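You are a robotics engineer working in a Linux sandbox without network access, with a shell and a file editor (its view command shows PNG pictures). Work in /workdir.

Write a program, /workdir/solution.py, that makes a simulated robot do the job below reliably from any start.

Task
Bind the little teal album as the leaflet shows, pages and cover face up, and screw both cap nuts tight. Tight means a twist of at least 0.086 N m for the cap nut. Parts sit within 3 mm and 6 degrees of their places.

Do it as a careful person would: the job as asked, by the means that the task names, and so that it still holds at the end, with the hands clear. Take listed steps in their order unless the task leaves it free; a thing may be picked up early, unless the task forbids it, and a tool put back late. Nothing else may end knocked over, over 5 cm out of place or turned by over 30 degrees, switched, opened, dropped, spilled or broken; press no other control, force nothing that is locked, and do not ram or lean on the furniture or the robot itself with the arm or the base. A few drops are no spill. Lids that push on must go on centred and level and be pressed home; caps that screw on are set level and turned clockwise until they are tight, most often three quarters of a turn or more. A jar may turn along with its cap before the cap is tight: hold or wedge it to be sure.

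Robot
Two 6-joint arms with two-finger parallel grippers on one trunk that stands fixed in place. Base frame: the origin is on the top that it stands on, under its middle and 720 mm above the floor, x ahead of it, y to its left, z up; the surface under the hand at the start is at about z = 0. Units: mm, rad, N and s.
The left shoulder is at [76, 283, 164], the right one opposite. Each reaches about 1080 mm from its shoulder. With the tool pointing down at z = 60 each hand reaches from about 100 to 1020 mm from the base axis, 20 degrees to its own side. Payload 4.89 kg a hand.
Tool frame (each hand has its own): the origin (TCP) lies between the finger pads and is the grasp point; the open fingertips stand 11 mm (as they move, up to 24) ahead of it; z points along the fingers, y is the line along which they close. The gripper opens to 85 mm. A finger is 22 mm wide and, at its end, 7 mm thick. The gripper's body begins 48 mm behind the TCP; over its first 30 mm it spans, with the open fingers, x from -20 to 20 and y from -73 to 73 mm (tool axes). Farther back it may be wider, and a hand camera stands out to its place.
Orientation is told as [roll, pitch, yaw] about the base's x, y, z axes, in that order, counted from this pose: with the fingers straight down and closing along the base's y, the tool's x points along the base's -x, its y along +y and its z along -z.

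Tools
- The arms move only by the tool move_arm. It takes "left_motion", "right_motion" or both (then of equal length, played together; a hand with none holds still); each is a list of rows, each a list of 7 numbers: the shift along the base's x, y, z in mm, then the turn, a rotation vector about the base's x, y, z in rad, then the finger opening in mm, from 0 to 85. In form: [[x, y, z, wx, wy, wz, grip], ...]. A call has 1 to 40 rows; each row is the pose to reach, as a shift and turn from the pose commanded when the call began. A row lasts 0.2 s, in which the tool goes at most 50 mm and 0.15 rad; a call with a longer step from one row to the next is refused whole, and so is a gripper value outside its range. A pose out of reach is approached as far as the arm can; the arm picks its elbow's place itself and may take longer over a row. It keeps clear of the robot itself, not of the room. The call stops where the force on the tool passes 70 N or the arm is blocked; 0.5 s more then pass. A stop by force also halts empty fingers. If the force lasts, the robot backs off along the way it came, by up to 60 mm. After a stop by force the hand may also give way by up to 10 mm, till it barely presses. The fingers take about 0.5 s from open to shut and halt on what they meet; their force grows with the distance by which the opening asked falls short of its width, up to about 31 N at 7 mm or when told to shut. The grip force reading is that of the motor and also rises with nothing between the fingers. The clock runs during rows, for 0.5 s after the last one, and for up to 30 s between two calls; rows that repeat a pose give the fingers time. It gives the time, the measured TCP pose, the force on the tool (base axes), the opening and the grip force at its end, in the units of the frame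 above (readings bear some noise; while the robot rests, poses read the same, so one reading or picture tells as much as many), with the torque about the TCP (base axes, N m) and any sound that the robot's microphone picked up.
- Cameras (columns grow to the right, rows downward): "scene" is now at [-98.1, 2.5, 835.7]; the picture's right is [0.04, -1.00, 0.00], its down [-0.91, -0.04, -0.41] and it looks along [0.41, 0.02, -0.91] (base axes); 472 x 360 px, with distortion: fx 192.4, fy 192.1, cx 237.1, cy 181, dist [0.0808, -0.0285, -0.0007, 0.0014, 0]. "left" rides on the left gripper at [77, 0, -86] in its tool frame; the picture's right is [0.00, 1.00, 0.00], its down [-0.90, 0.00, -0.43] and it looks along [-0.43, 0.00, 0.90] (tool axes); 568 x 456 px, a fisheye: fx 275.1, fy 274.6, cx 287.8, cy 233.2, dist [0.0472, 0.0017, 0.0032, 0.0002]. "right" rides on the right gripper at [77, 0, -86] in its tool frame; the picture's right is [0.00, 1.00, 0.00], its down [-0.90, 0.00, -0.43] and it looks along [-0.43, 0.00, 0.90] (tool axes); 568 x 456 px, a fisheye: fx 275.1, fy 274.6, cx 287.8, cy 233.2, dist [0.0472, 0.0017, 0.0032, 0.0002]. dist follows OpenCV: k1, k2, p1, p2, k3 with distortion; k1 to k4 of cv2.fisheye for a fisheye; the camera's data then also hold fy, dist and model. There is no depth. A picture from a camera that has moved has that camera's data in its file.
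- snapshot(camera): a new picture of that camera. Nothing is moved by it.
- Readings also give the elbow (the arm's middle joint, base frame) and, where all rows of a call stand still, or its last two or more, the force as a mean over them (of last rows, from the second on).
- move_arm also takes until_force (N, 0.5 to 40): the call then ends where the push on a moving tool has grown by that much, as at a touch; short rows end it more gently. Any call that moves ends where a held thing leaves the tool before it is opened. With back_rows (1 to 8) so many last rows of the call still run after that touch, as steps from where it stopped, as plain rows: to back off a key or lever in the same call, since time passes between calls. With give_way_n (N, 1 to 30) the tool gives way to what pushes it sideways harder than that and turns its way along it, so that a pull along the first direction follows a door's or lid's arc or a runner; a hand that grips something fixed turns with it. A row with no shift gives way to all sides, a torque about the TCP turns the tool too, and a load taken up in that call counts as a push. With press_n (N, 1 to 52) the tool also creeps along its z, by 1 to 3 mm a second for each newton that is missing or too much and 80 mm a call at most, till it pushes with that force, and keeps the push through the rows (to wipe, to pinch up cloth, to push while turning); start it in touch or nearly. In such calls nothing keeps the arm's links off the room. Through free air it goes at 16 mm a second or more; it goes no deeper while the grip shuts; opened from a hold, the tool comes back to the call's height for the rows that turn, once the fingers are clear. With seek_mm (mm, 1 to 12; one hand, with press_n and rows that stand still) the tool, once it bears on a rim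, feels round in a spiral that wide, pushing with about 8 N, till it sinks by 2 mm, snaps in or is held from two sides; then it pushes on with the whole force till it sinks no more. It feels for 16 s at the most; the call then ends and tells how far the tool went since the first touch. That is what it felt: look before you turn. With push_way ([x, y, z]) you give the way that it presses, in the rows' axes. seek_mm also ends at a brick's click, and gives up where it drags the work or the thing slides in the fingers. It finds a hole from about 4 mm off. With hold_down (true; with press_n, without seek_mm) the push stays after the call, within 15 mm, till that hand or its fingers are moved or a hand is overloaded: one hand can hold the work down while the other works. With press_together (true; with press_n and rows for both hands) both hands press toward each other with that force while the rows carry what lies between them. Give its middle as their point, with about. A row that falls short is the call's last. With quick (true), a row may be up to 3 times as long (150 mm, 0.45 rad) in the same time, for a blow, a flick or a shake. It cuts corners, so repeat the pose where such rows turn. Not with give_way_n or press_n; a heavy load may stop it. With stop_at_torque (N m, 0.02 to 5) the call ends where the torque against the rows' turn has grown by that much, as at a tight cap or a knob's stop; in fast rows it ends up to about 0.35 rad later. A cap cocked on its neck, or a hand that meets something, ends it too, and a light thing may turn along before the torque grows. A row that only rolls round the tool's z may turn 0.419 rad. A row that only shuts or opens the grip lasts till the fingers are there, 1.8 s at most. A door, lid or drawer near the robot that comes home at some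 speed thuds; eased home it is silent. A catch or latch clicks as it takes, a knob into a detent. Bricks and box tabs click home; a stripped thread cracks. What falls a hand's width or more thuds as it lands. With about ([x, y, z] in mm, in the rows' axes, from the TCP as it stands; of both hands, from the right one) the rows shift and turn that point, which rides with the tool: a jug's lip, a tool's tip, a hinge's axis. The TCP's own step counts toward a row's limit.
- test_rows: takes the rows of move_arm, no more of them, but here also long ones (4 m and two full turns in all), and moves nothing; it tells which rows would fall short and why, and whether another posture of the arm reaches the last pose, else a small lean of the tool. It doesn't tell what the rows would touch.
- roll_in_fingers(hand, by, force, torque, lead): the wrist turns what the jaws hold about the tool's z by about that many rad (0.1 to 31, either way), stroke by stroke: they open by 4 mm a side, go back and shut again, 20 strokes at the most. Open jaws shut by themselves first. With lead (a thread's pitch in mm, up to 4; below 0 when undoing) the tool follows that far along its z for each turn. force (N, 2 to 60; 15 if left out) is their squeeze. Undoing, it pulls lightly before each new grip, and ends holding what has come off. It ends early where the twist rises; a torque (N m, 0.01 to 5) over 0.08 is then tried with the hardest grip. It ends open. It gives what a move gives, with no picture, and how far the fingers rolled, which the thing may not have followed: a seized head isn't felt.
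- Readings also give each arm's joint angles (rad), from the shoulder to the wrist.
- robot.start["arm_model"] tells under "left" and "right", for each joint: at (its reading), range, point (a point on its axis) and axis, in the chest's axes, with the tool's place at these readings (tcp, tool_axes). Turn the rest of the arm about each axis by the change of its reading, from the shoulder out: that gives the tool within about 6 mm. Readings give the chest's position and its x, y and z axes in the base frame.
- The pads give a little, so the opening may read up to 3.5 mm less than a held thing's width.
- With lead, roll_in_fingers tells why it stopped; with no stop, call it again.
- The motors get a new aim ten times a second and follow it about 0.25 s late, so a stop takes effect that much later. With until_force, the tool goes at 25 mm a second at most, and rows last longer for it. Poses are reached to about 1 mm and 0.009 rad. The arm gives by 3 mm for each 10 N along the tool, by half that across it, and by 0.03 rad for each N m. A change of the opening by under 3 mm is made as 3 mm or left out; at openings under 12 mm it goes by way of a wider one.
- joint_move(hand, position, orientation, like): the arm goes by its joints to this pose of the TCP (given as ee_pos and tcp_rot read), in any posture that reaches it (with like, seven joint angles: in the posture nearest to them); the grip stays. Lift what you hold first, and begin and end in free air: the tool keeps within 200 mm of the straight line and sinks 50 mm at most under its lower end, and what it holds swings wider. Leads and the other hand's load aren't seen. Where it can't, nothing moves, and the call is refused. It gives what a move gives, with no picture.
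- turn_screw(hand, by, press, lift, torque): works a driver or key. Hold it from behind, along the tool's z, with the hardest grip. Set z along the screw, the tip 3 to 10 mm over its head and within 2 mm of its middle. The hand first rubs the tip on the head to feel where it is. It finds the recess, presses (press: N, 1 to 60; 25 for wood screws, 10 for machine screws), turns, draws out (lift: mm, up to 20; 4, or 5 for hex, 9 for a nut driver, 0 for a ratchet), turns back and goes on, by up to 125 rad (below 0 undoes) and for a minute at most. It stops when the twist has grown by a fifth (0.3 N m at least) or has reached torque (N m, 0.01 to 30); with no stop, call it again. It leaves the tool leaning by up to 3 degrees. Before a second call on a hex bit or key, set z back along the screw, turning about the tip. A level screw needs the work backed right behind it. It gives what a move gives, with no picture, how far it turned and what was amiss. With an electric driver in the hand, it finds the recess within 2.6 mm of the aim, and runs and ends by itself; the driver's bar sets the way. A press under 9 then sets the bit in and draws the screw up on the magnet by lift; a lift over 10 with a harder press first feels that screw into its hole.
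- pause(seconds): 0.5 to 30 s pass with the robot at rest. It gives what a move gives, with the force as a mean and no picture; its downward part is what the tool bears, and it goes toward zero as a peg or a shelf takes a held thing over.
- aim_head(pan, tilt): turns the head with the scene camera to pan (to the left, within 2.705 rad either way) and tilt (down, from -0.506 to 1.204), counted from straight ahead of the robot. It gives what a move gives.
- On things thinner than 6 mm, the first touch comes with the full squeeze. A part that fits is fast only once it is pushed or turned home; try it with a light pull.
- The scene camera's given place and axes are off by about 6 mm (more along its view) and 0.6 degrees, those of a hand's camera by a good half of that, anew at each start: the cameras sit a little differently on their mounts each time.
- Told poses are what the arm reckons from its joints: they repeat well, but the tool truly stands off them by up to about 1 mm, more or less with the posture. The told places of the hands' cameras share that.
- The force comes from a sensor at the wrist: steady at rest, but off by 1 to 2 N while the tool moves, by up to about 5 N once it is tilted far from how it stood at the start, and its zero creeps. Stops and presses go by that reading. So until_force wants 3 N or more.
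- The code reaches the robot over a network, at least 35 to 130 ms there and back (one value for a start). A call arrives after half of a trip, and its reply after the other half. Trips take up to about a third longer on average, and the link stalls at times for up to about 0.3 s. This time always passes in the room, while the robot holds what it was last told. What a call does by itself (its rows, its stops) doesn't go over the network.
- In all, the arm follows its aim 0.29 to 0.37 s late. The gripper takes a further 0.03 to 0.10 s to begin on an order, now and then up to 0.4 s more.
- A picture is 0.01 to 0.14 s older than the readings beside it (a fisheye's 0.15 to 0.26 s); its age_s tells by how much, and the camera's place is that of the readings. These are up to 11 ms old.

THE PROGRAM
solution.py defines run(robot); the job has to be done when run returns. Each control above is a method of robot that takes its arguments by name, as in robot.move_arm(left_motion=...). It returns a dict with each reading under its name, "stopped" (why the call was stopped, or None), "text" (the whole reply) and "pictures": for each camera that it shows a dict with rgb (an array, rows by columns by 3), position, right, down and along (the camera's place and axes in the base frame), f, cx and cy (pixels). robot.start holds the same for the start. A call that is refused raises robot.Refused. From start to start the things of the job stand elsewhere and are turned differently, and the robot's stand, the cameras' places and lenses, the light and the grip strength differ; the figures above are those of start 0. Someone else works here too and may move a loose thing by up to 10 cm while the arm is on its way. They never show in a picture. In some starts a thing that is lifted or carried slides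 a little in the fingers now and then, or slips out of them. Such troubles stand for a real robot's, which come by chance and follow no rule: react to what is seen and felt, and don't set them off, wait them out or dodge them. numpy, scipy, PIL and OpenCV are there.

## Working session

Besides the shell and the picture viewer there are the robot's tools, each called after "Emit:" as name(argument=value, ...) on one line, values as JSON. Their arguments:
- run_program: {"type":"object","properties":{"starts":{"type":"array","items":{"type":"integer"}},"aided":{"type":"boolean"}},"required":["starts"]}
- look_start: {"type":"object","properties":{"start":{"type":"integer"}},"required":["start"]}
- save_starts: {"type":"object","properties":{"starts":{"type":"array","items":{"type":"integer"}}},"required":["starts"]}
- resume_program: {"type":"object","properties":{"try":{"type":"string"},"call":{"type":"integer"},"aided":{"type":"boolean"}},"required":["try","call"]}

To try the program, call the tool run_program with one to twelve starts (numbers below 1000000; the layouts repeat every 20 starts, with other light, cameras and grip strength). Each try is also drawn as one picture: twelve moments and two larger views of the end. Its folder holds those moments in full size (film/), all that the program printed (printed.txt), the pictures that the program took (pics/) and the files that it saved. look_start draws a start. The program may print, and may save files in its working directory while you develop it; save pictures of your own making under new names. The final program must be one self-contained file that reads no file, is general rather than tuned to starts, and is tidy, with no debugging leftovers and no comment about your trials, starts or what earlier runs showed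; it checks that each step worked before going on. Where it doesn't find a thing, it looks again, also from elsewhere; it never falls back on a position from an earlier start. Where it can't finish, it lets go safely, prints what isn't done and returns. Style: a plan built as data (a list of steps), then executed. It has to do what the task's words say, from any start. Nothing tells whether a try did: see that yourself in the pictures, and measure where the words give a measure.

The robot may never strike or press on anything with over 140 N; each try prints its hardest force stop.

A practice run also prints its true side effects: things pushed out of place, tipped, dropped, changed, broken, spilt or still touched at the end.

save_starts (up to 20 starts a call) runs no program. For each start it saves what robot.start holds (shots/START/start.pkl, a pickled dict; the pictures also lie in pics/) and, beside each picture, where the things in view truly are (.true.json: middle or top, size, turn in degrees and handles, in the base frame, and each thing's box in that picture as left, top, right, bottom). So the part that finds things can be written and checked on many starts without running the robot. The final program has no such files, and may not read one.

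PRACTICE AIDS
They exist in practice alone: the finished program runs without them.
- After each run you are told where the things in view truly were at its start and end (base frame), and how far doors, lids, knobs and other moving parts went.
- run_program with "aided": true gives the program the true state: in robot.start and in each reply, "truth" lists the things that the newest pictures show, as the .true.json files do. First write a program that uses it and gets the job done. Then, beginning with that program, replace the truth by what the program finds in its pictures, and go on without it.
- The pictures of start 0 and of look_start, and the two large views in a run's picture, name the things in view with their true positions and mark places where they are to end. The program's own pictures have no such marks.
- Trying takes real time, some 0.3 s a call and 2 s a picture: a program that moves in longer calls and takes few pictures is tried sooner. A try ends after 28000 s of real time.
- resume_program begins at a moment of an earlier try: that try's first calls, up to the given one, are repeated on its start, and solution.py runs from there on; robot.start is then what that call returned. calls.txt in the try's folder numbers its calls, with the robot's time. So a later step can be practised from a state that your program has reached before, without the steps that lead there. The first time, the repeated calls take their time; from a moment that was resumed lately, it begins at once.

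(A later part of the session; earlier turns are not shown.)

```bash
cd /workdir; sed -n 1,330p src/50_bench.py
```

```text
# ---------------------------------------------------------------- the bench

CERTAIN, SURE, PLAUSIBLE = 0.62, 0.48, 0.33
CLEAR_HEIGHT = 46.0
DROOP = 16.0    # room left under a carried leaf, which may tip in the fingers


class Bench:
    """What is known of the table: the board, the leaflet, the album and the loose parts."""

    def __init__(self, board, leaflet, wanted):
        self.board, self.wanted = board, Counter(wanted)
        self.jig = board @ frame((0, JIG_Y, BACK.thickness))
        self.bound, self.loose = [], []
        self.floors = [Box.spanning(board, (-900, 900), (-900, 900), (-50, -BOARD.thickness)),
                       Part(BOARD, board).box()]
        self.rests = [Box.spanning(board @ frame((x, y, 0)), (-REST_WIDTH / 2, REST_WIDTH / 2),
                                   (-length / 2, length / 2), (0, REST_HEIGHT)) for x, y, length in RESTS]
        self.leaflet = Box.spanning(leaflet @ frame(axes=turn((-LEAFLET_LEAN, 0, 0))),
                                    (-LEAFLET_LENGTH / 2, LEAFLET_LENGTH / 2), (0, LEAFLET_DEPTH), (0, LEAFLET_HEIGHT))

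    def obstacles(self, without=()):
        """Boxes round all that stands or lies on the board."""
        album = [Box.spanning(self.jig, (-75, 75), (-36.5, 36.5), (-BACK.thickness, 0.3)),
                 Box.spanning(self.jig, (-67, 67), (-28.5, 28.5), (-BACK.thickness, self.crest))]
        album += [Box.spanning(self.jig @ frame((x, POST_Y, 0)), (-2.5, 2.5), (-2.5, 2.5), (0, POST_HEIGHT))
                  for x in (-HOLE_X, HOLE_X)]
        parts = [part for part in self.bound if part.kind is NUT] + self.loose
        return self.rests + album + [part.box() for part in parts if part not in without]

    def layers(self):
        """The back cover and the leaves bound on it, with their poses in the back cover's frame."""
        layers = [Part(BACK, frame())]
        for kind in (part.kind for part in self.bound if part.kind is not NUT):
            layers.append(Part(kind, frame((0, POST_Y - kind.hole_y, layers[-1].middle[2] + kind.thickness))))
        return layers

    @property
    def height(self):
        """How far the stack's top face lies over the back cover."""
        return self.layers()[-1].middle[2]

    @property
    def crest(self):
        """The same, with the photos that stand out on it."""
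        return self.height + self.layers()[-1].kind.relief

    def depth_in_stack(self, points):
        x, y, z = placed(inverse(self.jig), points).T
        within = (np.abs(x) < BACK.length / 2 + 1) & (np.abs(y) < BACK.width / 2 + 1)
        return (self.height - z[within]).max(initial=0.0)

    def bind(self, part):
        self.bound.append(part)
        self.wanted[part.kind] -= 1

    def unbind(self):
        self.wanted[self.bound.pop().kind] += 1

    def follow(self, motion):
        """Move the board and all that is on it."""
        self.board, self.jig = motion @ self.board, motion @ self.jig
        for thing in self.floors + self.rests + self.bound + self.loose:
            thing.pose = motion @ thing.pose

    def lying(self, kind):
        return [part for part in self.loose if part.kind is kind]

    def refresh(self, views):
        """Drop the loose parts that these views show to be gone, and add the missing ones."""
        for part in list(self.loose):
            points = part.box().corners()
            showing = [view for view in nearest_views(part.pose, views)
                       if view.sees(points, [self.leaflet]).mean() > 0.7 and view.facing(part.pose) > 0.45
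                       and np.linalg.norm(view.camera[:2, 3] - part.middle[:2]) < 0.9 * view.camera[2, 3]]
            if showing and not self.on_posts(part):
                now = sighted(part.kind, part.pose, showing)
                if now.score < PLAUSIBLE:
                    note("gone", part.kind.name, desc(part.pose), round(now.score, 2))  #DEV
                    self.loose.remove(part)
                elif apart(now, part) > 3:
                    note("shifted", part.kind.name, desc(part.pose), "to", desc(now.pose), round(now.score, 2))  #DEV
                    part.pose, part.tipped = now.pose, now.tipped
        screens = [self.leaflet] + [part.box().widened(2.0) for part in self.bound if part.kind is NUT]
        for kind, count in self.wanted.items():
            if len(self.lying(kind)) < count:
                for part in find(kind, views, screens):
                    if kind is NUT and part.score > SURE:
                        part = self.rested(part, nearest_views(part.pose, views))
                    known = any(other.kind is kind and same_place(other, part) for other in self.loose) \
                        or any(other.kind is kind and apart(other, part) < 3.5 for other in self.bound)
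                    if part.score > SURE and not known and len(self.lying(kind)) < count:
                        note("found", kind.name, desc(part.pose), round(part.score, 2))  #DEV
                        self.loose.append(part)

    def rested(self, nut, views):
        """The nut moved along the line of sight till it stands on something, if it fits the views
        there too: one view does not tell how far off it is."""
        poses = []
        for view in views[:1]:
            start = view.camera[:3, 3] - UP * NUT.thickness / 2
            ray = nut.middle - UP * NUT.thickness - start
            for box in self.floors + [box for box in self.obstacles() if box.half[:2].min() > 20]:
                reach = box.entry(start, ray)
                if abs(reach - 1) < 0.4 and box.distance(start + reach * ray + UP) > 0.5:
                    poses.append(shifted(nut.pose, (reach - 1) * ray))
        poses.sort(key=lambda pose: -pose[2, 3])
        fitting = (pose for pose in poses if sighted(NUT, pose, views).score > 0.8 * nut.score)
        return replace(nut, pose=next(fitting, nut.pose))

    def lying_on(self, part):
        """The loose parts that would be lifted along with this one."""
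        above = []
        for other in self.loose:
            x, y, z = placed(inverse(part.pose), other.underside()).T
            over = (np.abs(x) < part.kind.length / 2) & (np.abs(y) < part.kind.width / 2)
            if other is not part and over.any() and np.median(z[over]) > -0.5 * part.kind.thickness - 0.5:
                above.append(other)
        return above

    def on_album(self):
        return self.lying_on(Part(BACK, self.jig))

    def on_posts(self, part):
        """Whether a leaf has both posts in its holes, or a nut has one in its thread."""
        if part.kind is NUT:
            x, y, z = placed(inverse(self.jig), part.middle)
            return np.hypot(abs(x) - HOLE_X, y - POST_Y) < 3.5 and z < POST_HEIGHT + NUT.thickness - 1
        x, y, z = placed(inverse(self.jig), part.holes()).T
        return np.hypot(np.abs(x) - HOLE_X, y - POST_Y).max() < 3.5 and z.max() < POST_HEIGHT + 1

    def free_posts(self):
        capped = [np.sign(placed(inverse(self.jig), part.middle)[0]) for part in self.bound if part.kind is NUT]
        return [side * HOLE_X for side in (-1, 1) if side not in capped]

    def floor_under(self, points):
        """The height of the board or the table under each of these points."""
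        points = points + 10 * UP
        return points[..., 2] - np.min([box.entry(points, -UP) for box in self.floors], 0)

    def stands_level(self, nut):
        """Whether a nut stands squarely on the board or the table, leaning on nothing."""
        floors = self.floor_under(nut.middle + 1.5 * ring(12))
        foot = at_height(nut.pose, floors[0] + 1.5)[:3, 3]
        return np.abs(nut.middle[2] - NUT.thickness - floors).max() < 4.0 and np.ptp(floors) < 1 \
            and all(box.distance(foot + 12 * ring(24)).min() > 0.2 for box in self.floors + self.obstacles([nut]))

    def settled(self, part, views):
        """The part measured anew as lying flat on the board or the table, if it does."""
        kind, floor = part.kind, self.floor_under(part.middle)
        flat = level((*part.middle[:2], floor + kind.thickness), heading_of(part.pose))
        if kind is NUT:
            if not self.stands_level(part):
                return part
            return replace(part, pose=flat if part.tipped else fit_outline(NUT, flat, views, (3, 2, 2), LYING).pose)
        gaps = part.underside()[:, 2] - floor
        if abs(gaps.mean()) > 1.3 or np.abs(gaps).max() > 2.6:
            return part
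        lying = measured(kind, flat, views, (3, 2, 2), LYING)
        return lying if lying.score > 0.9 * part.score else part

    def allows(self, hand, tool, opening=None, spare=0.0):
        """Whether the hand can stand at this pose, clear of the leaflet."""
        return hand.reaches(tool, spare) and self.leaflet.distance(hand.hull(tool, opening)).min() > 4 + spare

    def routes(self, hand, goal):
        """Lists of poses that lead to the goal, over what lies on the table and round the leaflet."""
        height = CLEAR_HEIGHT + DROOP * bool(hand.load and hand.load.kind is not NUT)
        start, end = (shifted(pose, UP * max(0.0, height - hand.hull(pose)[:, 2].min())) for pose in (hand.aim, goal))
        ways = [[]]
        for x, y in (end[:2, 3], start[:2, 3], self.jig[:2, 3], (self.jig[0, 3] + 30, 200 * hand.side),
                     (330, 330 * hand.side), (330, 60 * hand.side)):
            spot = (x, y, max(start[2, 3], end[2, 3]))
            ways.append([frame(spot, start[:3, :3]), frame(spot, end[:3, :3])])
        for way in ways:
            if all(self.allows(hand, pose, spare=-2.5) for pose in hand.path([start, *way, end], 20.0)[2:]):
                yield [start, *way, end, goal]

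    def free_places(self, hand, kind, near):
        """Poses at which a part could lie flat on the board with room for the fingers, nearest first."""
        obstacles = self.obstacles()
        along, across = (26, 26) if kind is NUT else (kind.length / 2 + 6, kind.width / 2 + 16)
        patch = grid(np.linspace(-along, along, 21), np.linspace(-across, across, 13), [2 - kind.thickness])
        spots = placed(self.board, grid(np.arange(-400, 401, 20), np.arange(-90, 91, 15), [kind.thickness]))
        for spot in sorted(spots, key=lambda spot: np.linalg.norm(spot[:2] - near[:2, 3])):
            for heading in heading_of(self.board) + np.arange(4) * np.pi / 2:
                points = placed(level(spot, heading), patch)
                if hand.fold(frame(spot, FINGERS_DOWN)) > FOLD_NEAREST + 12 \
                        and self.floors[1].distance(points - 3 * UP).max() < 3 \
                        and all(box.distance(points).min() > 3 and np.isinf(box.entry(points, UP)).all()
                                for box in obstacles if box.distance(spot) < 110):
                    yield level(spot, heading)


def apart(first, second):
    """How far two poses of a part lie apart, at its middle or at its ends."""
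    reach = 0 if first.kind is NUT else first.kind.length / 2
    ends = [placed(part.pose, grid((-reach, reach), [0], [0])) for part in (first, second)]
    return min(np.linalg.norm(ends[0] - other, axis=1).max() for other in (ends[1], ends[1][::-1]))


# ---------------------------------------------------------------- choosing a grasp

OVERHANG = 2.5
MOST_OVERHANG = 8.0


@dataclass
class Grasp:
    """The tool's pose for shutting the fingers across a part, and their opening before."""
    tool: np.ndarray
    opening: float
    grounded: bool    # the fingertips have to go down to the floor
    cost: float

    def approach(self):
        """The poses before, at and after the grasp."""
        return advanced(self.tool, -60), self.tool, shifted(self.tool, UP * 35)


def overhang(kind, held):
    """How far the fingers reach below a part that has this pose in the tool frame."""
    return -placed(inverse(held), finger_points(kind.width))[:, 2].min() - kind.thickness


def on_edge(part):
    """Whether a strip leans so steeply that the fingers will take it by its faces."""
    return part.kind is SPACER and abs(part.pose[2, 1]) > 0.48


def stances(part):
    """Ways to set the fingers across a part: their axes, the offset along it, and a cost."""
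    if part.kind is NUT:
        yaws = heading_of(part.pose) + np.array([0, np.pi]) if part.tipped == 1 else np.arange(24) * np.pi / 12
        for yaw, pitch, offset in grid(yaws, np.arange(-4, 5) * 0.15, (0, -3.5, 3.5, -7, 7)):
            yield tool_pose((0, 0, 0), yaw, (0, pitch, 0))[:3, :3], offset, \
                2 * abs(pitch) + 0.08 * abs(offset) + bool(pitch or offset)
        return
    roll = np.arctan2(part.pose[2, 1], part.pose[2, 2])
    askew = [roll] if on_edge(part) else [0.0] if abs(roll) < 0.03 else roll * np.array([0, 0.35, 0.7, 1])
    pitches = (0, -0.16, 0.16, -0.26, 0.26, -0.36, 0.36, -0.48, 0.48)
    offsets = (0, -8, 8, -16, 16, -25, 25, -35, 35, -46, 46, -56, 56)
    for flip, off_roll, pitch, offset in grid((0, np.pi), askew, pitches, offsets):
        axes = part.pose[:3, :3] @ turn((-off_roll, 0, 0)) @ turn((0, pitch, 0)) @ turn(UP * flip) @ FINGERS_DOWN
        yield axes, offset, 2.5 * abs(pitch) + 2 * abs(off_roll) + 0.012 * abs(offset) + (abs(offset) > 40)


def grasp_at(part, axes, offset, opening, floors, obstacles):
    """The grasp with the fingers sunk as deep round the part as is useful and possible."""
    kind, tip = part.kind, tip_reach(part.kind.width)
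    along = axes[:, 0] if kind is NUT else part.pose[:3, 0]
    tool = advanced(frame(placed(part.pose, (0, 0, -kind.thickness / 2)) + offset * along, axes), -tip)
    pitch, roll = np.abs(axes[:, 2] @ part.pose[:3, :2])
    useful = 3.0 if kind is NUT else kind.width / 2 * roll - FINGER_WIDTH / 4 * pitch + kind.thickness / 2 + OVERHANG
    sweep = [finger_points(width) for width in (kind.width, opening)]
    starts = placed(advanced(tool, -100), np.vstack([*sweep, BODY_POINTS]))
    to_floor, to_obstacle = (min((box.entry(starts, axes[:, 2]).min() for box in boxes), default=np.inf) - 100
                             for boxes in (floors, obstacles))
    grounded = kind is not NUT and to_floor < min(useful - 0.5, to_obstacle - 1.2)
    tool = advanced(tool, to_floor if grounded else min(useful, to_floor - 0.6, to_obstacle - 0.8))
    held = inverse(tool) @ part.pose
    if kind is NUT:
        bite, enough = tip - placed(held, (0, 0, -NUT_DOME))[2], 5.4
    elif on_edge(part):
        bite, enough = tip - placed(held, (offset, 0, 0))[2], 4.0
    else:
        spots = np.clip(offset + np.linspace(-20, 20, 41), 3 - kind.length / 2, kind.length / 2 - 3)
        rims = [placed(held, grid(spots, [side * kind.width / 2], [0])) for side in (-1, 1)]
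        bite = min(tip - rim[np.abs(rim[:, 0]) < FINGER_WIDTH / 2, 2].min(initial=np.inf) for rim in rims)
        # The pads' straight ends ride up a thin edge; their corners do not.
        bite, enough = bite - 1.5 * (pitch < 0.11), 3.0
    if bite < 0.42 * enough:
        return None
    cost = 2.5 * max(0.0, 1 - bite / enough) + 0.3 * grounded + 0.3 * (opening < kind.width + 7) \
        + 0.03 * (useful - min(useful, to_obstacle))
    return Grasp(tool, opening, grounded, cost + (overhang(kind, held) > MOST_OVERHANG - 1))


def grasps(bench, hand, part, without=()):
    """The feasible grasps, best first."""
    floors, near, found = [bench.floors[0], bench.floors[1].widened(1.0)], [], []
    for box in bench.obstacles([part, *without]):
        if box.half[:2].min() > 20 and np.isfinite(box.entry(part.middle + 3 * UP, -UP)):
            floors.append(box.widened(1.0))
        elif box.distance(part.middle) < 130:
            near.append(box)
    if part.failures % 2 and part.kind is not NUT and not on_edge(part):    # it may lie on something unseen
        floors.append(Box.spanning(part.pose, (-90, 90), (-60, 60), (-part.kind.thickness - 5, -part.kind.thickness)))
    for axes, offset, cost in sorted(stances(part), key=lambda stance: stance[2]):
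        while found and found[0].cost <= cost:
            yield found.pop(0)
        for spare, margin in ((8.0, 3.0), (8.0, 1.5), (4.5, 1.0)):
            grasp = grasp_at(part, axes, offset, part.kind.width + spare, floors, [box.widened(margin) for box in near])
            if grasp and all(bench.allows(hand, advanced(grasp.tool, -back), grasp.opening, 1.0) for back in (0, 60)):
                grasp.cost += cost + 0.1 * (3 - margin) + 0.04 * abs(hand.wrist_angle(grasp.tool)[0]) \
                    + 0.15 * (not bench.allows(hand, grasp.tool, grasp.opening, 7.0))
                found = sorted(found + [grasp], key=lambda grasp: grasp.cost)
    yield from found


def best_grasp(bench, hand, part, without=()):
    return next(grasps(bench, hand, part, without), None)


def swing(place, first, last):
    """Poses that pitch the tool about its fingertips, just over a nut at this place."""
    return [advanced(tool_pose(place[:3, 3] + UP * 3, heading_of(place), (0, pitch, 0)), -tip_reach(NUT.width))
            for pitch in np.linspace(first, last, int(abs(last - first) / 0.12) + 2)]


# ---------------------------------------------------------------- pushing a part clear

def rim_spots(part):
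    """Spots on the part's upper rim, each with the level direction into the part and a cost."""
    kind = part.kind
    if kind is NUT:
        return [(placed(part.pose, -way * kind.width / 2 - UP * NUT_DOME), part.pose[:3, :3] @ way, 0)
                for way in ring(12)]
    ends = [((side * kind.length / 2, y, 0), -side * part.pose[:3, 0], cost) for side in (-1, 1)
            for y, cost in (((-2, 0), (2, 0), (-4.5, 5), (4.5, 5), (0, 10)) if kind is SPACER
                            else ((0, 0), (-8, 17), (8, 17)))]
    edges = [((x, side * kind.width / 2, 0), -side * part.pose[:3, 1], 0.4 * abs(x))
             for side in (-1, 1) for x in (0, -41, 41, -54, 54)]
    # Pushed up or down its slope, a steep leaf could turn on its face.
    return [(placed(part.pose, spot), unit(way * (1, 1, 0)), cost) for spot, way, cost in ends + edges
            if kind is SPACER or abs(way[2]) < 0.3]


def pushes(bench, hand, part, tried):
    """Ways to push a part to where it can be grasped: the pose of the shut fingers and their shift.
```

```bash
cd /workdir; sed -n 331,600p src/50_bench.py
```

```text
    Short pushes come first, and those unlike the ones tried."""
    kind = part.kind
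    boxes = bench.floors + [box.widened(1.5) for box in bench.obstacles([part]) if box.distance(part.middle) < 260]

    def swept(points, shift):
        return points + np.linspace(0, 1, 30)[:, None, None] * shift

    @cache
    def helps(*shift):
        """Whether the part can slide that far and then be grasped well."""
        sole = part.underside() + 1.5 * UP
        if any(box.distance(swept(sole, shift)).min() < min(0, box.distance(sole).min()) - 1 for box in boxes):
            return False
        middle = (*(part.middle + shift)[:2], bench.board[2, 3] + kind.thickness)
        there = Part(kind, level(middle, heading_of(part.pose)))
        if any(box.distance(there.underside() + UP).min() < 0 for box in boxes):
            there.pose = shifted(part.pose, shift)
        grasp = best_grasp(bench, hand, there, [part])
        return grasp and grasp.cost < 1.7

    def fingers(spot, shift):
        """Poses behind the spot; behind one that is off the middle, the fingers keep to its outer side."""
        way, across = unit(shift), np.cross(UP, unit(shift))
        outward = across * np.sign(np.trunc((spot - part.middle) @ across))
        for pitch, turned in itertools.product((0, 0.35, -0.35), np.arange(4) * np.pi / 2):
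            tool = tool_pose((0, 0, 0), np.arctan2(way[1], way[0]) + turned, (0, pitch, 0))
            points = hand.hull(tool, 0.0)
            tip = points[:, 2].min()
            low, lowest = (points[points[:, 2] < tip + rise] for rise in (16, 1))
            tool = shifted(tool, spot + UP * (60 - tip) - way * ((low @ way).max() + 4)
                           - across * (lowest @ across).mean() + outward * np.ptp(lowest @ across) / 2)
            room = min(box.entry(swept(hand.hull(tool, 0.0), shift), -UP).min() for box in boxes)
            tool = shifted(tool, -UP * min(room - 0.8, 60 + kind.thickness + 2))
            if room > 60 + 0.6 * min(kind.thickness, 4) \
                    and all(bench.allows(hand, shifted(tool, share * shift), 0.0, 3.0) for share in (0, 0.5, 1)):
                yield tool, shift

    options = [(distance + cost + 70 * sum(unit(old) @ way > 0.7 for old in tried), spot, (distance + 8) * way)
               for spot, way, cost in rim_spots(part) for distance in (20, 45, 75, 105)]
    options.sort(key=lambda option: option[0])
    for wary in (True, False):
        for cost, spot, shift in options:
            if next(fingers(spot, shift), None) and (not wary or cost < 210 and helps(*shift - 8 * unit(shift))):
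                yield from fingers(spot, shift)
```

```bash
cd /workdir; cat dev/fall.py; echo ------; cat dev/miss.py; echo -----; cat dev/truth.py; echo ----; cat dev/hook.py; echo; cat dev/sub.py; cat dev/lg.sh; cat build.sh
```

```text
_lower = Job.lower_onto_posts
_N = {}
def _fall(self, hand):
    rng = _T.setdefault('rng', np.random.default_rng(int(abs(self.robot.start['left_ee_pos'][0]) * 10 + self.robot.start['pictures']['left']['f'] * 1000)))
    step = _T['step']; _N[step] = _N.get(step, 0) + 1
    load = hand.load; kind = load.kind
    if _N[step] > 2 or kind is not SPACER:
        return _lower(self, hand)
    seats = [self.seat(hand, kind) @ frame(axes=turn(UP * a)) for a in (0, np.pi)]
    seat = min(seats, key=lambda seat: abs(hand.wrist_angle(seat @ inverse(load.pose))[0]))
    over = at_height(inverse(hand.jig) @ seat, POST_HEIGHT + kind.thickness + 2.5)
    if rng.random() < 0.65:
        off = frame((rng.uniform(-1.5, 1.5), rng.choice([-1, 1]) * rng.uniform(1.0, 3.0), rng.uniform(8, 28)))
    else:
        off = frame((rng.uniform(-15, 15), rng.uniform(3, 18), rng.uniform(15, 28)), turn(UP * rng.uniform(-0.05, 0.05)))
    note('FALL', desc(off))
    self.carry_to_album(hand, shifted(over, UP * (DROOP + 12)))
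    goal = hand.jig @ frame(off[:3, 3]) @ over @ frame(axes=off[:3, :3])
    hand.settle(goal @ inverse(load.pose))
    hand.set_grip(kind.width + 8)
    raise Mishap('dropped on purpose')
Job.lower_onto_posts = _fall
del PLAN[5:9]
------

_lower = Job.lower_onto_posts
_N = {}
def _miss(self, hand):
    rng = _T.setdefault('rng', np.random.default_rng(int(abs(self.robot.start['left_ee_pos'][0]) * 10 + self.robot.start['pictures']['left']['f'] * 1000)))
    step = _T['step']; _N[step] = _N.get(step, 0) + 1
    if _N[step] > 1:
        return _lower(self, hand)
    load = hand.load; kind = load.kind
    seats = [self.seat(hand, kind) @ frame(axes=turn(UP * a)) for a in ((0, np.pi) if kind is SPACER else (0,))]
    seat = min(seats, key=lambda seat: abs(hand.wrist_angle(seat @ inverse(load.pose))[0]))
    over = at_height(inverse(hand.jig) @ seat, POST_HEIGHT + kind.thickness + 2.5)
    mode = rng.choice(['beside', 'onehole', 'ontop', 'half'], p=[0.35, 0.3, 0.2, 0.15])
    if kind is SPACER and rng.random() < 0.45: mode = 'spine'
    side = rng.choice([-1, 1]); pivot = frame((side * HOLE_X, POST_Y, 0))
    if mode == 'beside': off = frame((rng.uniform(-5, 5), -rng.uniform(11.2, 14), 0))
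    elif mode == 'spine': off = frame((rng.uniform(-15, 15), rng.uniform(12, 22), 0))
    elif mode == 'ontop': off = frame((side * rng.uniform(4, 8), rng.uniform(-3, 3), 0))
    else: off = pivot @ frame(axes=turn(UP * side * (rng.uniform(0.145, 0.17) if mode == 'onehole' else rng.uniform(0.05, 0.08)))) @ inverse(pivot)
    note('MISS', mode, kind.name, desc(off))
    over = off @ over
    self.carry_to_album(hand, shifted(over, UP * (DROOP + 12)))
    self.line_up(hand, hand.jig @ over)
    hand.feel(shifted(hand.aim, UP * (hand.jig[2, 3] + self.bench.crest + 0.8 - hand.hull(hand.pose)[:, 2].min())))
Job.lower_onto_posts = _miss
del PLAN[7:9]
-----

_NAMES = {BACK: 'back cover', FRONT: 'front cover', YELLOW: 'yellow album page', PINK: 'pink album page', CREAM: 'cream album page', SPACER: 'spacer strip'}
_CASES = []
_lop = Job.leaf_on_posts
def _hook_lop(self, hand, kind):
    part = _lop(self, hand, kind)
    seat = self.seat(hand, kind)
    things = self.robot.snapshot(camera=hand.name).get('truth', [])
    things = things['things'] if isinstance(things, dict) else things
    near = [t for t in things if t['name'] == _NAMES[kind] and np.linalg.norm(np.array(t['centre'][:2]) - seat[:2, 3]) < 60]
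    near.sort(key=lambda t: -t['centre'][2])
    note('TRUE', kind.name, [(t['centre'], t['yaw'], t['tilt']) for t in near], 'seat', seat[:3, 3], 'ACCEPT' if part else 'reject')
    _CASES.append(dict(n=len(_META), kind=kind.name, seat=seat, near=near, height=self.bench.height, pics=len(_CASES)))
    _pickle.dump(_CASES, open('cases.pkl', 'wb'))
    return part
Job.leaf_on_posts = _hook_lop
----


# ---- development hook
import pickle as _pickle, time as _time, traceback as _tb
_LOG = open('log.txt', 'w'); _META = []; _T = {}
def note(*a):
    np.set_printoptions(precision=2, suppress=True, linewidth=250)
    print(f'[{len(_META)}]', *a, file=_LOG); _LOG.flush()
def desc(p): return f"{p[:3,3].round(2)} hd {np.degrees(heading_of(p)):.2f} lean {np.degrees(lean_to(p[:3,2] * np.sign(p[2,2])))[:2].round(1)}"
_look = Hand.look
def _hook_look(self):
    v = _look(self)
    _META.append(dict(hand=self.name, eye=v.eye, **{k: x for k, x in v.__dict__.items() if k not in ('eye', 'rgb')}))
    return v
Hand.look = _hook_look
def _dump(extra=None):
    out = [{k: x for k, x in m.items() if k != 'eye'} for m in _META]
    eyes = {m['hand']: dict(m['eye'].__dict__) for m in _META}
    _pickle.dump(dict(views=out, eyes=eyes, extra=extra), open('meta.pkl', 'wb'))
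_KINDS = {k.name: k for k in (BACK, FRONT, YELLOW, PINK, CREAM, SPACER, NUT)}
_JOB = []; _STATES = []
_bench_init = Bench.__init__
def _hook_bench(self, board, leaflet, wanted):
    _bench_init(self, board, leaflet, wanted); self._leaflet_pose = leaflet
Bench.__init__ = _hook_bench
def _pp(p): return p and (p.kind.name, p.pose, p.score, p.failures)
def _up(t): return t and Part(_KINDS[t[0]], *t[1:])
def checkpoint(tag):
    job = _JOB[0]; b = job.bench
    if b is None: return
    st = dict(tag=tag, time=max(h.reply['time'] for h in job.hands), step=_T.get('step', 0), busy=job.busy and job.busy.name,
              hands=[dict(bias=h.bias, aim=h.aim, grip=h.grip, eye=dict(h.eye.__dict__), jig=h.jig, load=_pp(h.load)) for h in job.hands],
              board=b.board, leaflet=b._leaflet_pose, bound=[_pp(p) for p in b.bound], loose=[_pp(p) for p in b.loose])
    _STATES.append(_pickle.dumps(st)); _pickle.dump(_STATES, open('states.pkl', 'wb'))
    _dump()
    print(f'   <cp {len(_STATES) - 1} t={st["time"]}>', file=_LOG)
_job_init = Job.__init__
RESUME = None
def _hook_job(self, robot, wanted):
    if RESUME and not all(n in robot.start.get('pictures', {}) for n in ('left', 'right')):
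        robot.start['pictures'] = {n: dict(position=[0, 0, 0], right=[1, 0, 0], down=[0, 1, 0], along=[0, 0, 1]) for n in ('left', 'right')}
    _job_init(self, robot, wanted); _JOB.append(self)
    if RESUME:
        st = _pickle.loads(RESUME[min(RESUME, key=lambda t: abs(t - robot.start['time']))])
        for h, d in zip(self.hands, st['hands']):
            h.bias, h.aim, h.grip, h.jig, h.load = d['bias'], d['aim'], d['grip'], d['jig'], _up(d['load']); h.eye.__dict__.update(d['eye'])
            if h.name == st['busy']: self.busy = h
        self.bench = Bench(st['board'], st['leaflet'], wanted)
        for t in st['bound']: self.bench.bind(_up(t))
        self.bench.loose = [_up(t) for t in st['loose']]
        del PLAN[:st['step']]; _T['step'] = st['step'] - 1
        Job.board_stays = lambda self: True
        if st['tag'] == 'mishap': self.tidy_hand()
Job.__init__ = _hook_job
_note = note
def note(*a):
    _note(*a)
    if a[0] == '=====':
        _T['step'] = _T.get('step', -1) + 1; checkpoint('step')
    elif a[0] == 'MISHAP': checkpoint('mishap')
_run = run
def run(robot):
    try:
        _run(robot)
    except Exception:
        note(_tb.format_exc()); print(_tb.format_exc()[-600:])
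    finally:
        _dump()

def sub(f,a,b):
    f='/workdir/src/'+{'g':'10_geometry','v':'20_vision','f':'30_finding','h':'40_hand','b':'50_bench','j':'60_job'}.get(f,f)+'.py'
    s=open(f).read(); assert s.count(a)==1,(f,a,s.count(a)); open(f,'w').write(s.replace(a,b))
def between(f,a,z,b):
    """replace from the start of a up to (not including) z"""
    f='/workdir/src/'+{'g':'10_geometry','v':'20_vision','f':'30_finding','h':'40_hand','b':'50_bench','j':'60_job'}.get(f,f)+'.py'
    s=open(f).read(); assert s.count(a)==1,(f,a,s.count(a)); i=s.index(a); k=s.index(z,i+len(a)) if z else len(s)
    open(f,'w').write(s[:i]+b+s[k:])
#!/bin/bash
# lg.sh run [from-pattern] : compact log
f=/workdir/runs/$1/log.txt
if [ -n "$2" ]; then sed -n "/$2/,\$p" $f; else cat $f; fi | sed -E 's/ +/ /g; s/\[ /[/g; s/ \]/]/g; s/stopped in row ([0-9]+) \((left|right) hand\): the force on the tool changed by as mu?c?h? /TOUCH /' | cut -c1-${3:-190}
#!/bin/bash
# build.sh dev | final
cd /workdir
if [ "$1" = final ]; then cat src/*.py | grep -v '#DEV$' > solution.py; else cat src/*.py dev/hook.py > solution.py; fi
python3 -c "import ast;ast.parse(open('solution.py').read())" && wc -l solution.py
```

```bash
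cd /workdir; cat src/30_finding.py
```

```text
# ---------------------------------------------------------------- finding parts

PLAN_STEP = 2.0
PLAN_HEIGHT = 13.0


def peaks(scores, spacing, count, floor):
    """Row and column of the highest local maxima."""
    tops = cv2.dilate(scores, np.ones((spacing, spacing), np.uint8))
    found = np.argwhere((scores >= tops) & (scores > floor))
    return [tuple(spot) for spot in found[np.argsort(-scores[tuple(found.T)])][:count]]


def mean_under(image, mask):
    return cv2.filter2D(image, -1, (mask / mask.sum()).astype(np.float32), borderType=cv2.BORDER_CONSTANT)


def patch_hints(kind, points, like):
    """Poses at which a patch of the part's colour and size stands out from what is round it."""
    offsets = np.arange(-42, 43) * PLAN_STEP
    x, y = np.meshgrid(offsets, offsets)
    headings = [0.0] if kind is NUT else np.arange(36) * np.pi / 36
    scores = []
    for heading in headings:
        cos, sin = np.cos(heading), np.sin(heading)
        beyond = np.maximum(np.abs(x * cos + y * sin) - kind.length / 2, np.abs(y * cos - x * sin) - kind.width / 2)
        if kind is NUT:
            beyond = np.hypot(x, y) - kind.width / 2
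        scores.append(mean_under(like, beyond < -1) - 1.2 * mean_under(like, (beyond > 3) & (beyond < 10)))
    best, which = np.max(scores, 0), np.argmax(scores, 0)
    return [Part(kind, level(points[spot] + UP * NUT_DOME * (kind is NUT), headings[which[spot]]), best[spot])
            for spot in peaks(best, 11, 4, 0.1)]


def hole_hints(points, like, brightness):
    """Poses of a strip between two dark holes: on wood, its colour does not show it."""
    depth = cv2.GaussianBlur(brightness, None, 2.5) - cv2.GaussianBlur(brightness, None, 0.6)
    scores = depth * cv2.GaussianBlur(like, None, 2.0)
    hints = []
    for first, second in itertools.combinations(peaks(scores, 7, 25, 0.015), 2):
        span = points[second] - points[first]
        line = np.linspace(first, second, 24)[3:-3].round().astype(int)
        between = np.percentile(like[tuple(line.T)], 25)
        if abs(np.linalg.norm(span) - 2 * HOLE_X) < 12 and between > 0.3:
            hints.append(Part(SPACER, level(points[first] + span / 2, np.arctan2(span[1], span[0])),
                              4 * between * min(scores[first], scores[second])))
    return sorted(hints, key=lambda hint: -hint.score)[:3]


def hints_in(view, kind):
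    points, colours, seen = view.plan(PLAN_HEIGHT, PLAN_STEP)
    tints = tint_of(colours, view.grey).astype(np.float32)
    like = (likeness(tints, kind) * seen).astype(np.float32)
    hints = patch_hints(kind, points, like)
    if kind is SPACER:
        hints += hole_hints(points, like, tints[..., 2].copy())
    return hints


def face_marks(kind):
    """Points of the top face that bear its plain colour, and points that must not."""
    if kind is NUT:
        return grid((-5, -2.5, 0, 2.5, 5), (-5, -2.5, 0, 2.5, 5), [-1]), np.zeros((0, 3))
    along = (-60, -52, -28, -20, -12, -4, 4, 12, 20, 28, 52, 60)
    if kind is SPACER:
        return grid(along, (-3, 3), [0]), grid((-HOLE_X, HOLE_X), [0], [-0.5])
    plain, marks = grid(along, (16, 23), [0]), grid((-HOLE_X, HOLE_X), [POST_Y], [0])
    middle = grid((-24, -12, 0, 12, 24), (-18, -9, 0), [0])
    if kind is BACK:
        return middle, grid((-HOLE_X, HOLE_X), [POST_Y], (POST_HEIGHT - 6, POST_HEIGHT - 2))
    if kind is FRONT:
        return plain, np.vstack([marks, marks, middle])
    if kind.relief:
        return plain, np.vstack([marks, grid((-40, 0, 40), (-16, -2), [kind.relief])])
    return plain, marks


def face_match(kind, pose, views, screens=()):
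    """From 0 to 1: how well the face at this pose shows the part's colour and print."""
    plain, marks = (placed(pose, points) for points in face_marks(kind))
    matches = []
    for view in views:
        seen = view.sees(plain, screens)
        if seen.mean() < 0.3 or view.facing(pose) < 0.3:
            continue
        tints = tint_of(view.colours(plain[seen]), view.grey)
        own, spread = np.median(tints, 0), (0.16, 0.2, 0.35)
        if kind is NUT:
            shine = np.ptp(np.percentile(tints[:, 2], (20, 80)))
            match = min(1.0, shine / 0.35) * min(1.0, 1.2 * np.mean(tints[:, 1] < 0.5 * own[1]))
        else:
            match = np.mean(np.linalg.norm((tints - own) / spread, axis=1) < 1)
        match *= min(1.0, 2 * np.sqrt(likeness(own, kind)))
        shown = marks[view.sees(marks, screens)] if len(marks) else marks
        if len(shown):
            tints = tint_of(view.colours(shown), view.grey)
            match *= 0.3 + 0.7 * np.mean(np.clip(np.linalg.norm((tints - own) / spread, axis=1) - 0.3, 0, 1))
        matches.append(match)
    return float(np.mean(matches)) if matches else 0.0


def nearest_views(pose, views, count=3):
    showing = [view for view in views if view.sees(placed(pose, grid((-8, 8), (-8, 8), [0]))).mean() > 0.6]
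    return sorted(showing, key=lambda view: np.linalg.norm(view.camera[:3, 3] - pose[:3, 3]))[:count]


def measured(kind, pose, views, reaches=(8, 5, 3, 2), freedom=LOOSE, screens=()):
    """The part fitted to the views from this first guess, with a score from 0 to 1."""
    fit = fit_outline(kind, pose, views, reaches, freedom, screens)
    return Part(kind, fit.pose, fit.support * face_match(kind, fit.pose, views, screens) * min(1.0, 2 * fit.seen))


def shows_thread(pose, views):
    """Whether the nut's upper face is its flat foot with the dark thread, not its shiny dome."""
    votes = []
    for view in views:
        rim, middle = (tint_of(view.colours(placed(pose, radius * ring(12))), view.grey)[:, 2] for radius in (6.0, 1.2))
        votes.append(np.ptp(np.percentile(rim, (15, 85))) < 0.3 and np.median(rim) - np.median(middle) > 0.5)
    return np.mean(votes) >= 0.5


def stands_out(pose, views):
    """From 0 to 1: how much of a ring round the nut is plainly less yellow than the nut itself."""
    shares = []
    for view in views:
        own, round_it = (tint_of(view.colours(placed(pose, radius * ring(16) - 3 * UP)), view.grey)[:, 1]
                         for radius in (3, 15))
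        shares.append(np.mean(round_it > 0.6 * np.median(own)))
    return float(np.mean(shares))


def on_its_side(pose, views, screens):
    """The nut as it would lie on its side near this pose."""
    lying = frame((NUT.thickness / 2, 0, NUT.width / 2 - NUT.thickness), turn((0, np.pi / 2, 0)))
    guesses = [level(pose[:3, 3], heading) @ lying for heading in np.arange(16) * np.pi / 8]
    fit = max((fit_outline(UPTURNED_NUT, guess, views, (7, 5, 3, 2), (1, 6, 6), screens) for guess in guesses),
              key=lambda fit: fit.support)
    pose = fit.pose @ inverse(lying)
    score = fit.support * fit.seen * face_match(NUT, pose, views, screens) * stands_out(pose, views) ** 2
    return Part(NUT, pose, score, tipped=1)


def sighted(kind, pose, views, reaches=(8, 5, 3, 2), screens=()):
    """The loose part as measured from this guess; a nut may be upside down or on its side."""
    part = measured(kind, pose, views, reaches, screens=screens)
    if kind is not NUT or not views:
        return part
    fit = fit_outline(UPTURNED_NUT, pose, views, reaches, screens=screens)
    if fit.support > 0.6 and shows_thread(fit.pose, views):
        return Part(NUT, fit.pose, fit.support * min(1.0, 2 * fit.seen), tipped=2)
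    if part.score < 0.6 and shows_thread(pose, views):
        return Part(NUT, pose, 0.4, tipped=2)    # glare on the flat foot may hide its outline
    if part.score < 0.72 and face_match(NUT, part.pose, views, screens) > 0.4:
        lying = on_its_side(at_height(part.pose, pose[2, 3]), views, screens)
        return lying if lying.score > part.score + 0.1 else part
    return part


def in_fingers(expected, view):
    """The held part as the view shows it: where it is expected, unless it has plainly slid.
    One view does not tell how far off a nut is, so a nut is taken to slide only up or down."""
    kind = expected.kind

    def fitted(pose, reaches, freedom):
        fit = fit_outline(kind, pose, [view], reaches, freedom)
        return Part(kind, fit.pose, float(np.nanmean(fit.sides)))
    best = steady = fitted(expected.pose, (2.5, 2), HELD)
    pivot = frame(placed(view.tool, (0, 0, tip_reach(view.opening) - 3)), view.tool[:3, :3])
    slides, freedom = ([(0, 0)], SINKING) if kind is NUT \
        else (grid((0, -7, 7, -15, 15), (0, -0.12, 0.12, -0.26, 0.26, -0.45, 0.45)), SLIDING)
    for shift, pitch in sorted(slides, key=lambda slide: abs(slide[0]) + 50 * abs(slide[1])):
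        if best.score > 0.76:
            break
        guess = pivot @ frame((shift, 0, 0), turn((0, pitch, 0))) @ inverse(pivot) @ expected.pose
        slid = fitted(fitted(guess, (9, 6, 4, 3), freedom).pose, (2, 2), freedom)
        if slid.score > max(best.score, steady.score + 0.12, 0.55):
            best = slid
    return best


def examined(hint, views, screens):
    """The best of the ways in which the part could lie at this hint."""
    kind, views = hint.kind, nearest_views(hint.pose, views, 1 if hint.kind is BACK else 3)
    if kind is NUT:
        turns = [(0, 0, 0)]
    elif kind is SPACER:
        turns = [(0, 0, 0), (0, 0.25, 0), (0, -0.25, 0), (0.9, 0, 0), (-0.9, 0, 0), (1.3, 0, 0), (-1.3, 0, 0)]
    else:
        turns = [(0, 0, 0), (0, 0, np.pi)]
    best = Part(kind, hint.pose)
    for vector in turns:
        part = sighted(kind, hint.pose @ frame(axes=turn(vector)), views, (9, 7, 5, 3, 2), screens)
        if part.score > best.score and -3 < part.middle[2] < 45:
            best = part
        if best.score > 0.8:
            break
    return best


def same_place(first, second):
    local = placed(inverse(first.pose), second.middle)
    return abs(local[0]) < 0.4 * first.kind.length + 5 and abs(local[1]) < 0.5 * first.kind.width + 2 \
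        and (first.kind is NUT or abs(first.pose[:3, 0] @ second.pose[:3, 0]) > 0.9)


def find(kind, views, screens=()):
    """All parts of that kind in the views, but for those behind the screens; the surest first."""
    hints = sorted((hint for view in views for hint in hints_in(view, kind)), key=lambda hint: -hint.score)
    found = []
    for hint in hints[:16]:
        if not any(part.score > 0.7 and same_place(part, hint) for part in found):
            found.append(examined(hint, views, screens))
    parts = []
    for part in sorted(found, key=lambda part: -part.score):
        if part.score > 0.1 and not any(same_place(other, part) for other in parts):
            parts.append(part)
    return parts


def find_leaflet(board, views):
    """The middle of the leaflet's foot: a pale strip on the wood behind the board."""
    x, y = np.meshgrid(np.arange(-380, 381, 2.0), np.arange(BOARD.width / 2 + 2, 290, 2.0))
    points = placed(board, np.stack([x, y, np.full_like(x, 2 - BOARD.thickness)], -1))
    pale = []
    for view in views:
        tints = tint_of(view.colours(points), view.grey)
        paleness = np.clip((tints[..., 1] - tints[..., 0] + 0.46) / 0.14, 0, 1)
        pale.append(np.where(view.sees(points), paleness, 1.0))
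    pale = np.sort(pale, 0)[:2].mean(0).astype(np.float32)
    along, behind = np.meshgrid(np.abs(np.arange(-115, 116) * 2.0), np.arange(-15, 16) * 2.0)
    end, strip = LEAFLET_LENGTH / 2, behind > 0
    scores = mean_under(pale, strip & (along < end)) + mean_under(pale, strip & (along < end) & (along > end - 20)) \
        - mean_under(pale, strip & (along > end)) - mean_under(pale, ~strip & (behind > -10) & (along < end))
    row, column = np.unravel_index(scores.argmax(), scores.shape)
    if scores[row, column] < 0.7:
        return None
    return board @ frame((x[row, column], y[row, column], -BOARD.thickness))
```

```bash
cd /workdir; cat src/10_geometry.py
```

```text
"""Bind the teal album: stack its leaves on the two posts and screw the cap nuts tight.

Everything is located with the hand cameras, by fitting the parts' known outlines to the
pictures. Lengths are in mm and angles in rad; a pose is a 4 x 4 matrix in the base frame.
"""
import itertools
import re
from collections import Counter
from dataclasses import dataclass, replace
from functools import cache, cached_property

import cv2
import numpy as np
from scipy.spatial.transform import Rotation


class Mishap(Exception):
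    """Something went amiss that another try may put right."""


# ---------------------------------------------------------------- geometry

UP = np.array([0.0, 0.0, 1.0])
FINGERS_DOWN = np.diag([-1.0, 1.0, -1.0])
inverse = np.linalg.inv


def frame(origin=(0, 0, 0), axes=np.eye(3)):
    pose = np.eye(4)
    pose[:3, :3], pose[:3, 3] = axes, origin
    return pose


def placed(pose, points):
    """Points given in a pose's own axes, in the outer frame."""
    return np.asarray(points, float) @ pose[:3, :3].T + pose[:3, 3]


def turn(vector):
    return Rotation.from_rotvec(vector).as_matrix()


def turn_between(first, second):
    return Rotation.from_matrix(second[:3, :3] @ first[:3, :3].T).as_rotvec()


def shifted(pose, shift):
    return frame(pose[:3, 3] + shift, pose[:3, :3])


def at_height(pose, z):
    return frame((pose[0, 3], pose[1, 3], z), pose[:3, :3])


def level(origin, heading):
    return frame(origin, turn(UP * heading))


def unit(vectors):
    return vectors / (np.linalg.norm(vectors, axis=-1, keepdims=True) + 1e-12)


def wrapped(angle):
    return (angle + np.pi) % (2 * np.pi) - np.pi


def lean_to(direction):
    """The smallest turn that takes the vertical to this direction."""
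    return unit(np.cross(UP, direction)) * np.arccos(np.clip(direction[2], -1, 1))


def tilt_of(pose):
    return float(np.arccos(min(1.0, abs(pose[2, 2]))))


def heading_of(pose):
    return float(np.arctan2(pose[1, 0], pose[0, 0]))


def tool_pose(origin, yaw, lean=(0, 0, 0)):
    """Fingers down, then leaned, then turned about the vertical."""
    return frame(origin, turn(UP * yaw) @ turn(lean) @ FINGERS_DOWN)


def yaw_and_lean(tool):
    lean = lean_to(-tool[:3, 2])
    yaw = heading_of(turn(-lean) @ tool[:3, :3] @ FINGERS_DOWN)
    return yaw, turn(-UP * yaw) @ lean


def advanced(tool, distance):
    return tool @ frame((0, 0, distance))


def grid(*axes):
    return np.array(list(itertools.product(*axes)), float)


def ring(count):
    angles = np.arange(count) * 2 * np.pi / count
    return np.stack([np.cos(angles), np.sin(angles), 0 * angles], 1)


@dataclass
class Box:
    pose: np.ndarray
    half: np.ndarray

    @staticmethod
    def spanning(pose, x, y, z):
        limits = np.array([x, y, z], float)
        return Box(pose @ frame(limits.mean(1)), np.ptp(limits, axis=1) / 2)

    def distance(self, points):
        """Distance of the points from the box, negative inside it."""
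        beyond = np.abs(placed(inverse(self.pose), points)) - self.half
        return np.linalg.norm(np.maximum(beyond, 0), axis=-1) + np.minimum(beyond.max(-1), 0)

    def widened(self, margin):
        return Box(self.pose, self.half + (margin, margin, 0))

    def corners(self):
        return placed(self.pose, grid((-1, 1), (-1, 1), (-1, 1)) * self.half)

    def entry(self, starts, rays):
        """After how many ray lengths each ray enters the box; infinite where it misses."""
        starts, rays = placed(inverse(self.pose), starts), rays @ self.pose[:3, :3] + 1e-9
        first, second = (-self.half - starts) / rays, (self.half - starts) / rays
        enter, leave = np.minimum(first, second).max(-1), np.maximum(first, second).min(-1)
        return np.where((enter < leave) & (enter > 0), enter, np.inf)


# ---------------------------------------------------------------- the kit

@dataclass(frozen=True)
class Kind:
    """A part's shape. Its frame lies in the middle of its top face: x along it, y toward
    the spine, z up. Its tint is its colour as seen beside the grey of the board; `pallor`
    tells how far its edges show by brightness rather than by colour. A round part has
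    `bevels`: how far below its top and above its foot its wall ends."""
    name: str
    length: float
    width: float
    thickness: float
    tint: tuple
    pallor: float
    hole_y: float = None
    relief: float = 0.0
    bevels: tuple = None


BACK = Kind("back cover", 134, 57, 3, (-0.59, 0.02, -0.03), 0.1)
FRONT = Kind("front cover", 134, 57, 3, (-0.59, 0.02, -0.03), 0.15, hole_y=20)
YELLOW = Kind("yellow page", 130, 56, 2, (0.22, -0.90, 0.41), 0.4, hole_y=20, relief=3)
PINK = Kind("pink page", 130, 56, 2, (0.33, 0.05, 0.50), 0.6, hole_y=20, relief=3)
CREAM = Kind("cream page", 130, 56, 2, (0.11, -0.16, 0.72), 1.0, hole_y=20)
SPACER = Kind("spacer strip", 130, 14, 3, (0.25, -0.32, 0.27), 0.7, hole_y=0)
NUT = Kind("cap nut", 18, 18, 12, (0.32, -1.15, -0.15), 1.0, bevels=(3.5, 1.5))
UPTURNED_NUT = replace(NUT, bevels=(0.3, 3.0))
POST = Kind("post", 5, 5, 9, (0.25, -1.0, 0.1), 1.0, bevels=(0.0, 0.0))
BOARD = Kind("board", 880, 240, 6, (0.0, 0.0, 0.0), 0.3)

HOLE_X, HOLE_RADIUS, HOLE_PLAY = 40.0, 3.1, 0.6
POST_Y, POST_HEIGHT = 20.0, 24.0
POST_TIPS = grid((-HOLE_X, HOLE_X), [POST_Y], [POST_HEIGHT])
NUT_DOME, THREAD_PITCH = NUT.bevels[0], 0.8
LEAFLET_LENGTH, LEAFLET_DEPTH, LEAFLET_HEIGHT, LEAFLET_LEAN = 420.0, 193.0, 300.0, 0.44

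# The board's make: where the back cover sits in its frame, and its rests (x, y, length).
JIG_Y = -40.0
RESTS = [(side * x, 55, 50) for side in (-1, 1) for x in (120, 220)] + [
    (-290, 45, 50), (-390, 45, 50), (280, -50, 50), (380, -50, 50),
    (290, 50, 12), (390, 50, 12), (-120, -50, 12), (-220, -50, 12)]
REST_WIDTH, REST_HEIGHT = 8.0, 10.0


@dataclass(eq=False)
class Part:
    kind: Kind
    pose: np.ndarray
    score: float = 0.0
    failures: int = 0
    tipped: int = 0    # a nut's quarter turns from upright; its pose is level even so, with x along a lying axis

    @property
    def middle(self):
        return self.pose[:3, 3]

    def box(self):
        kind = self.kind
        return Box.spanning(self.pose, (-kind.length / 2, kind.length / 2),
                            (-kind.width / 2, kind.width / 2), (-kind.thickness, kind.relief))

    def underside(self):
        kind = self.kind
        if kind is NUT:
            return placed(self.pose, ring(12) * kind.width / 2 - UP * kind.thickness)
        return placed(self.pose, grid(np.linspace(-0.5, 0.5, 27) * kind.length,
                                      np.linspace(-0.5, 0.5, 9) * kind.width, [-kind.thickness]))

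    def holes(self):
        return placed(self.pose, grid((-HOLE_X, HOLE_X), [self.kind.hole_y], [0]))


# ---------------------------------------------------------------- the gripper

FINGER_WIDTH, FINGER_THICKNESS = 22.0, 7.0


def tip_reach(opening):
    """How far the fingertips stand ahead of the TCP: they swing on an arc."""
    return np.sqrt(53.5 ** 2 - ((opening - 14) / 2) ** 2) - 29.4


@cache
def finger_points(opening):
    """Points on the fingers' tips and outer sides, in the tool frame."""
    gap, tip = opening / 2, tip_reach(opening)
    across = np.linspace(-0.5, 0.5, 5) * FINGER_WIDTH
    profile = ((0, 0), (FINGER_THICKNESS / 2, 0), (FINGER_THICKNESS, 0), (11, 14), (15, 24), (21, 34))
    return np.array([(x, side * (gap + out), tip - back)
                     for side in (-1, 1) for out, back in profile for x in across])


BODY_POINTS = np.vstack([
    grid((-20, 20), (-73, -40, 40, 73), (-45, -75)),
    grid((60, 100), (-22, 22), (-72, -115)),
    grid((-42, 0, 42), (-42, 0, 42), (-100, -160, -220, -280)),
])
```

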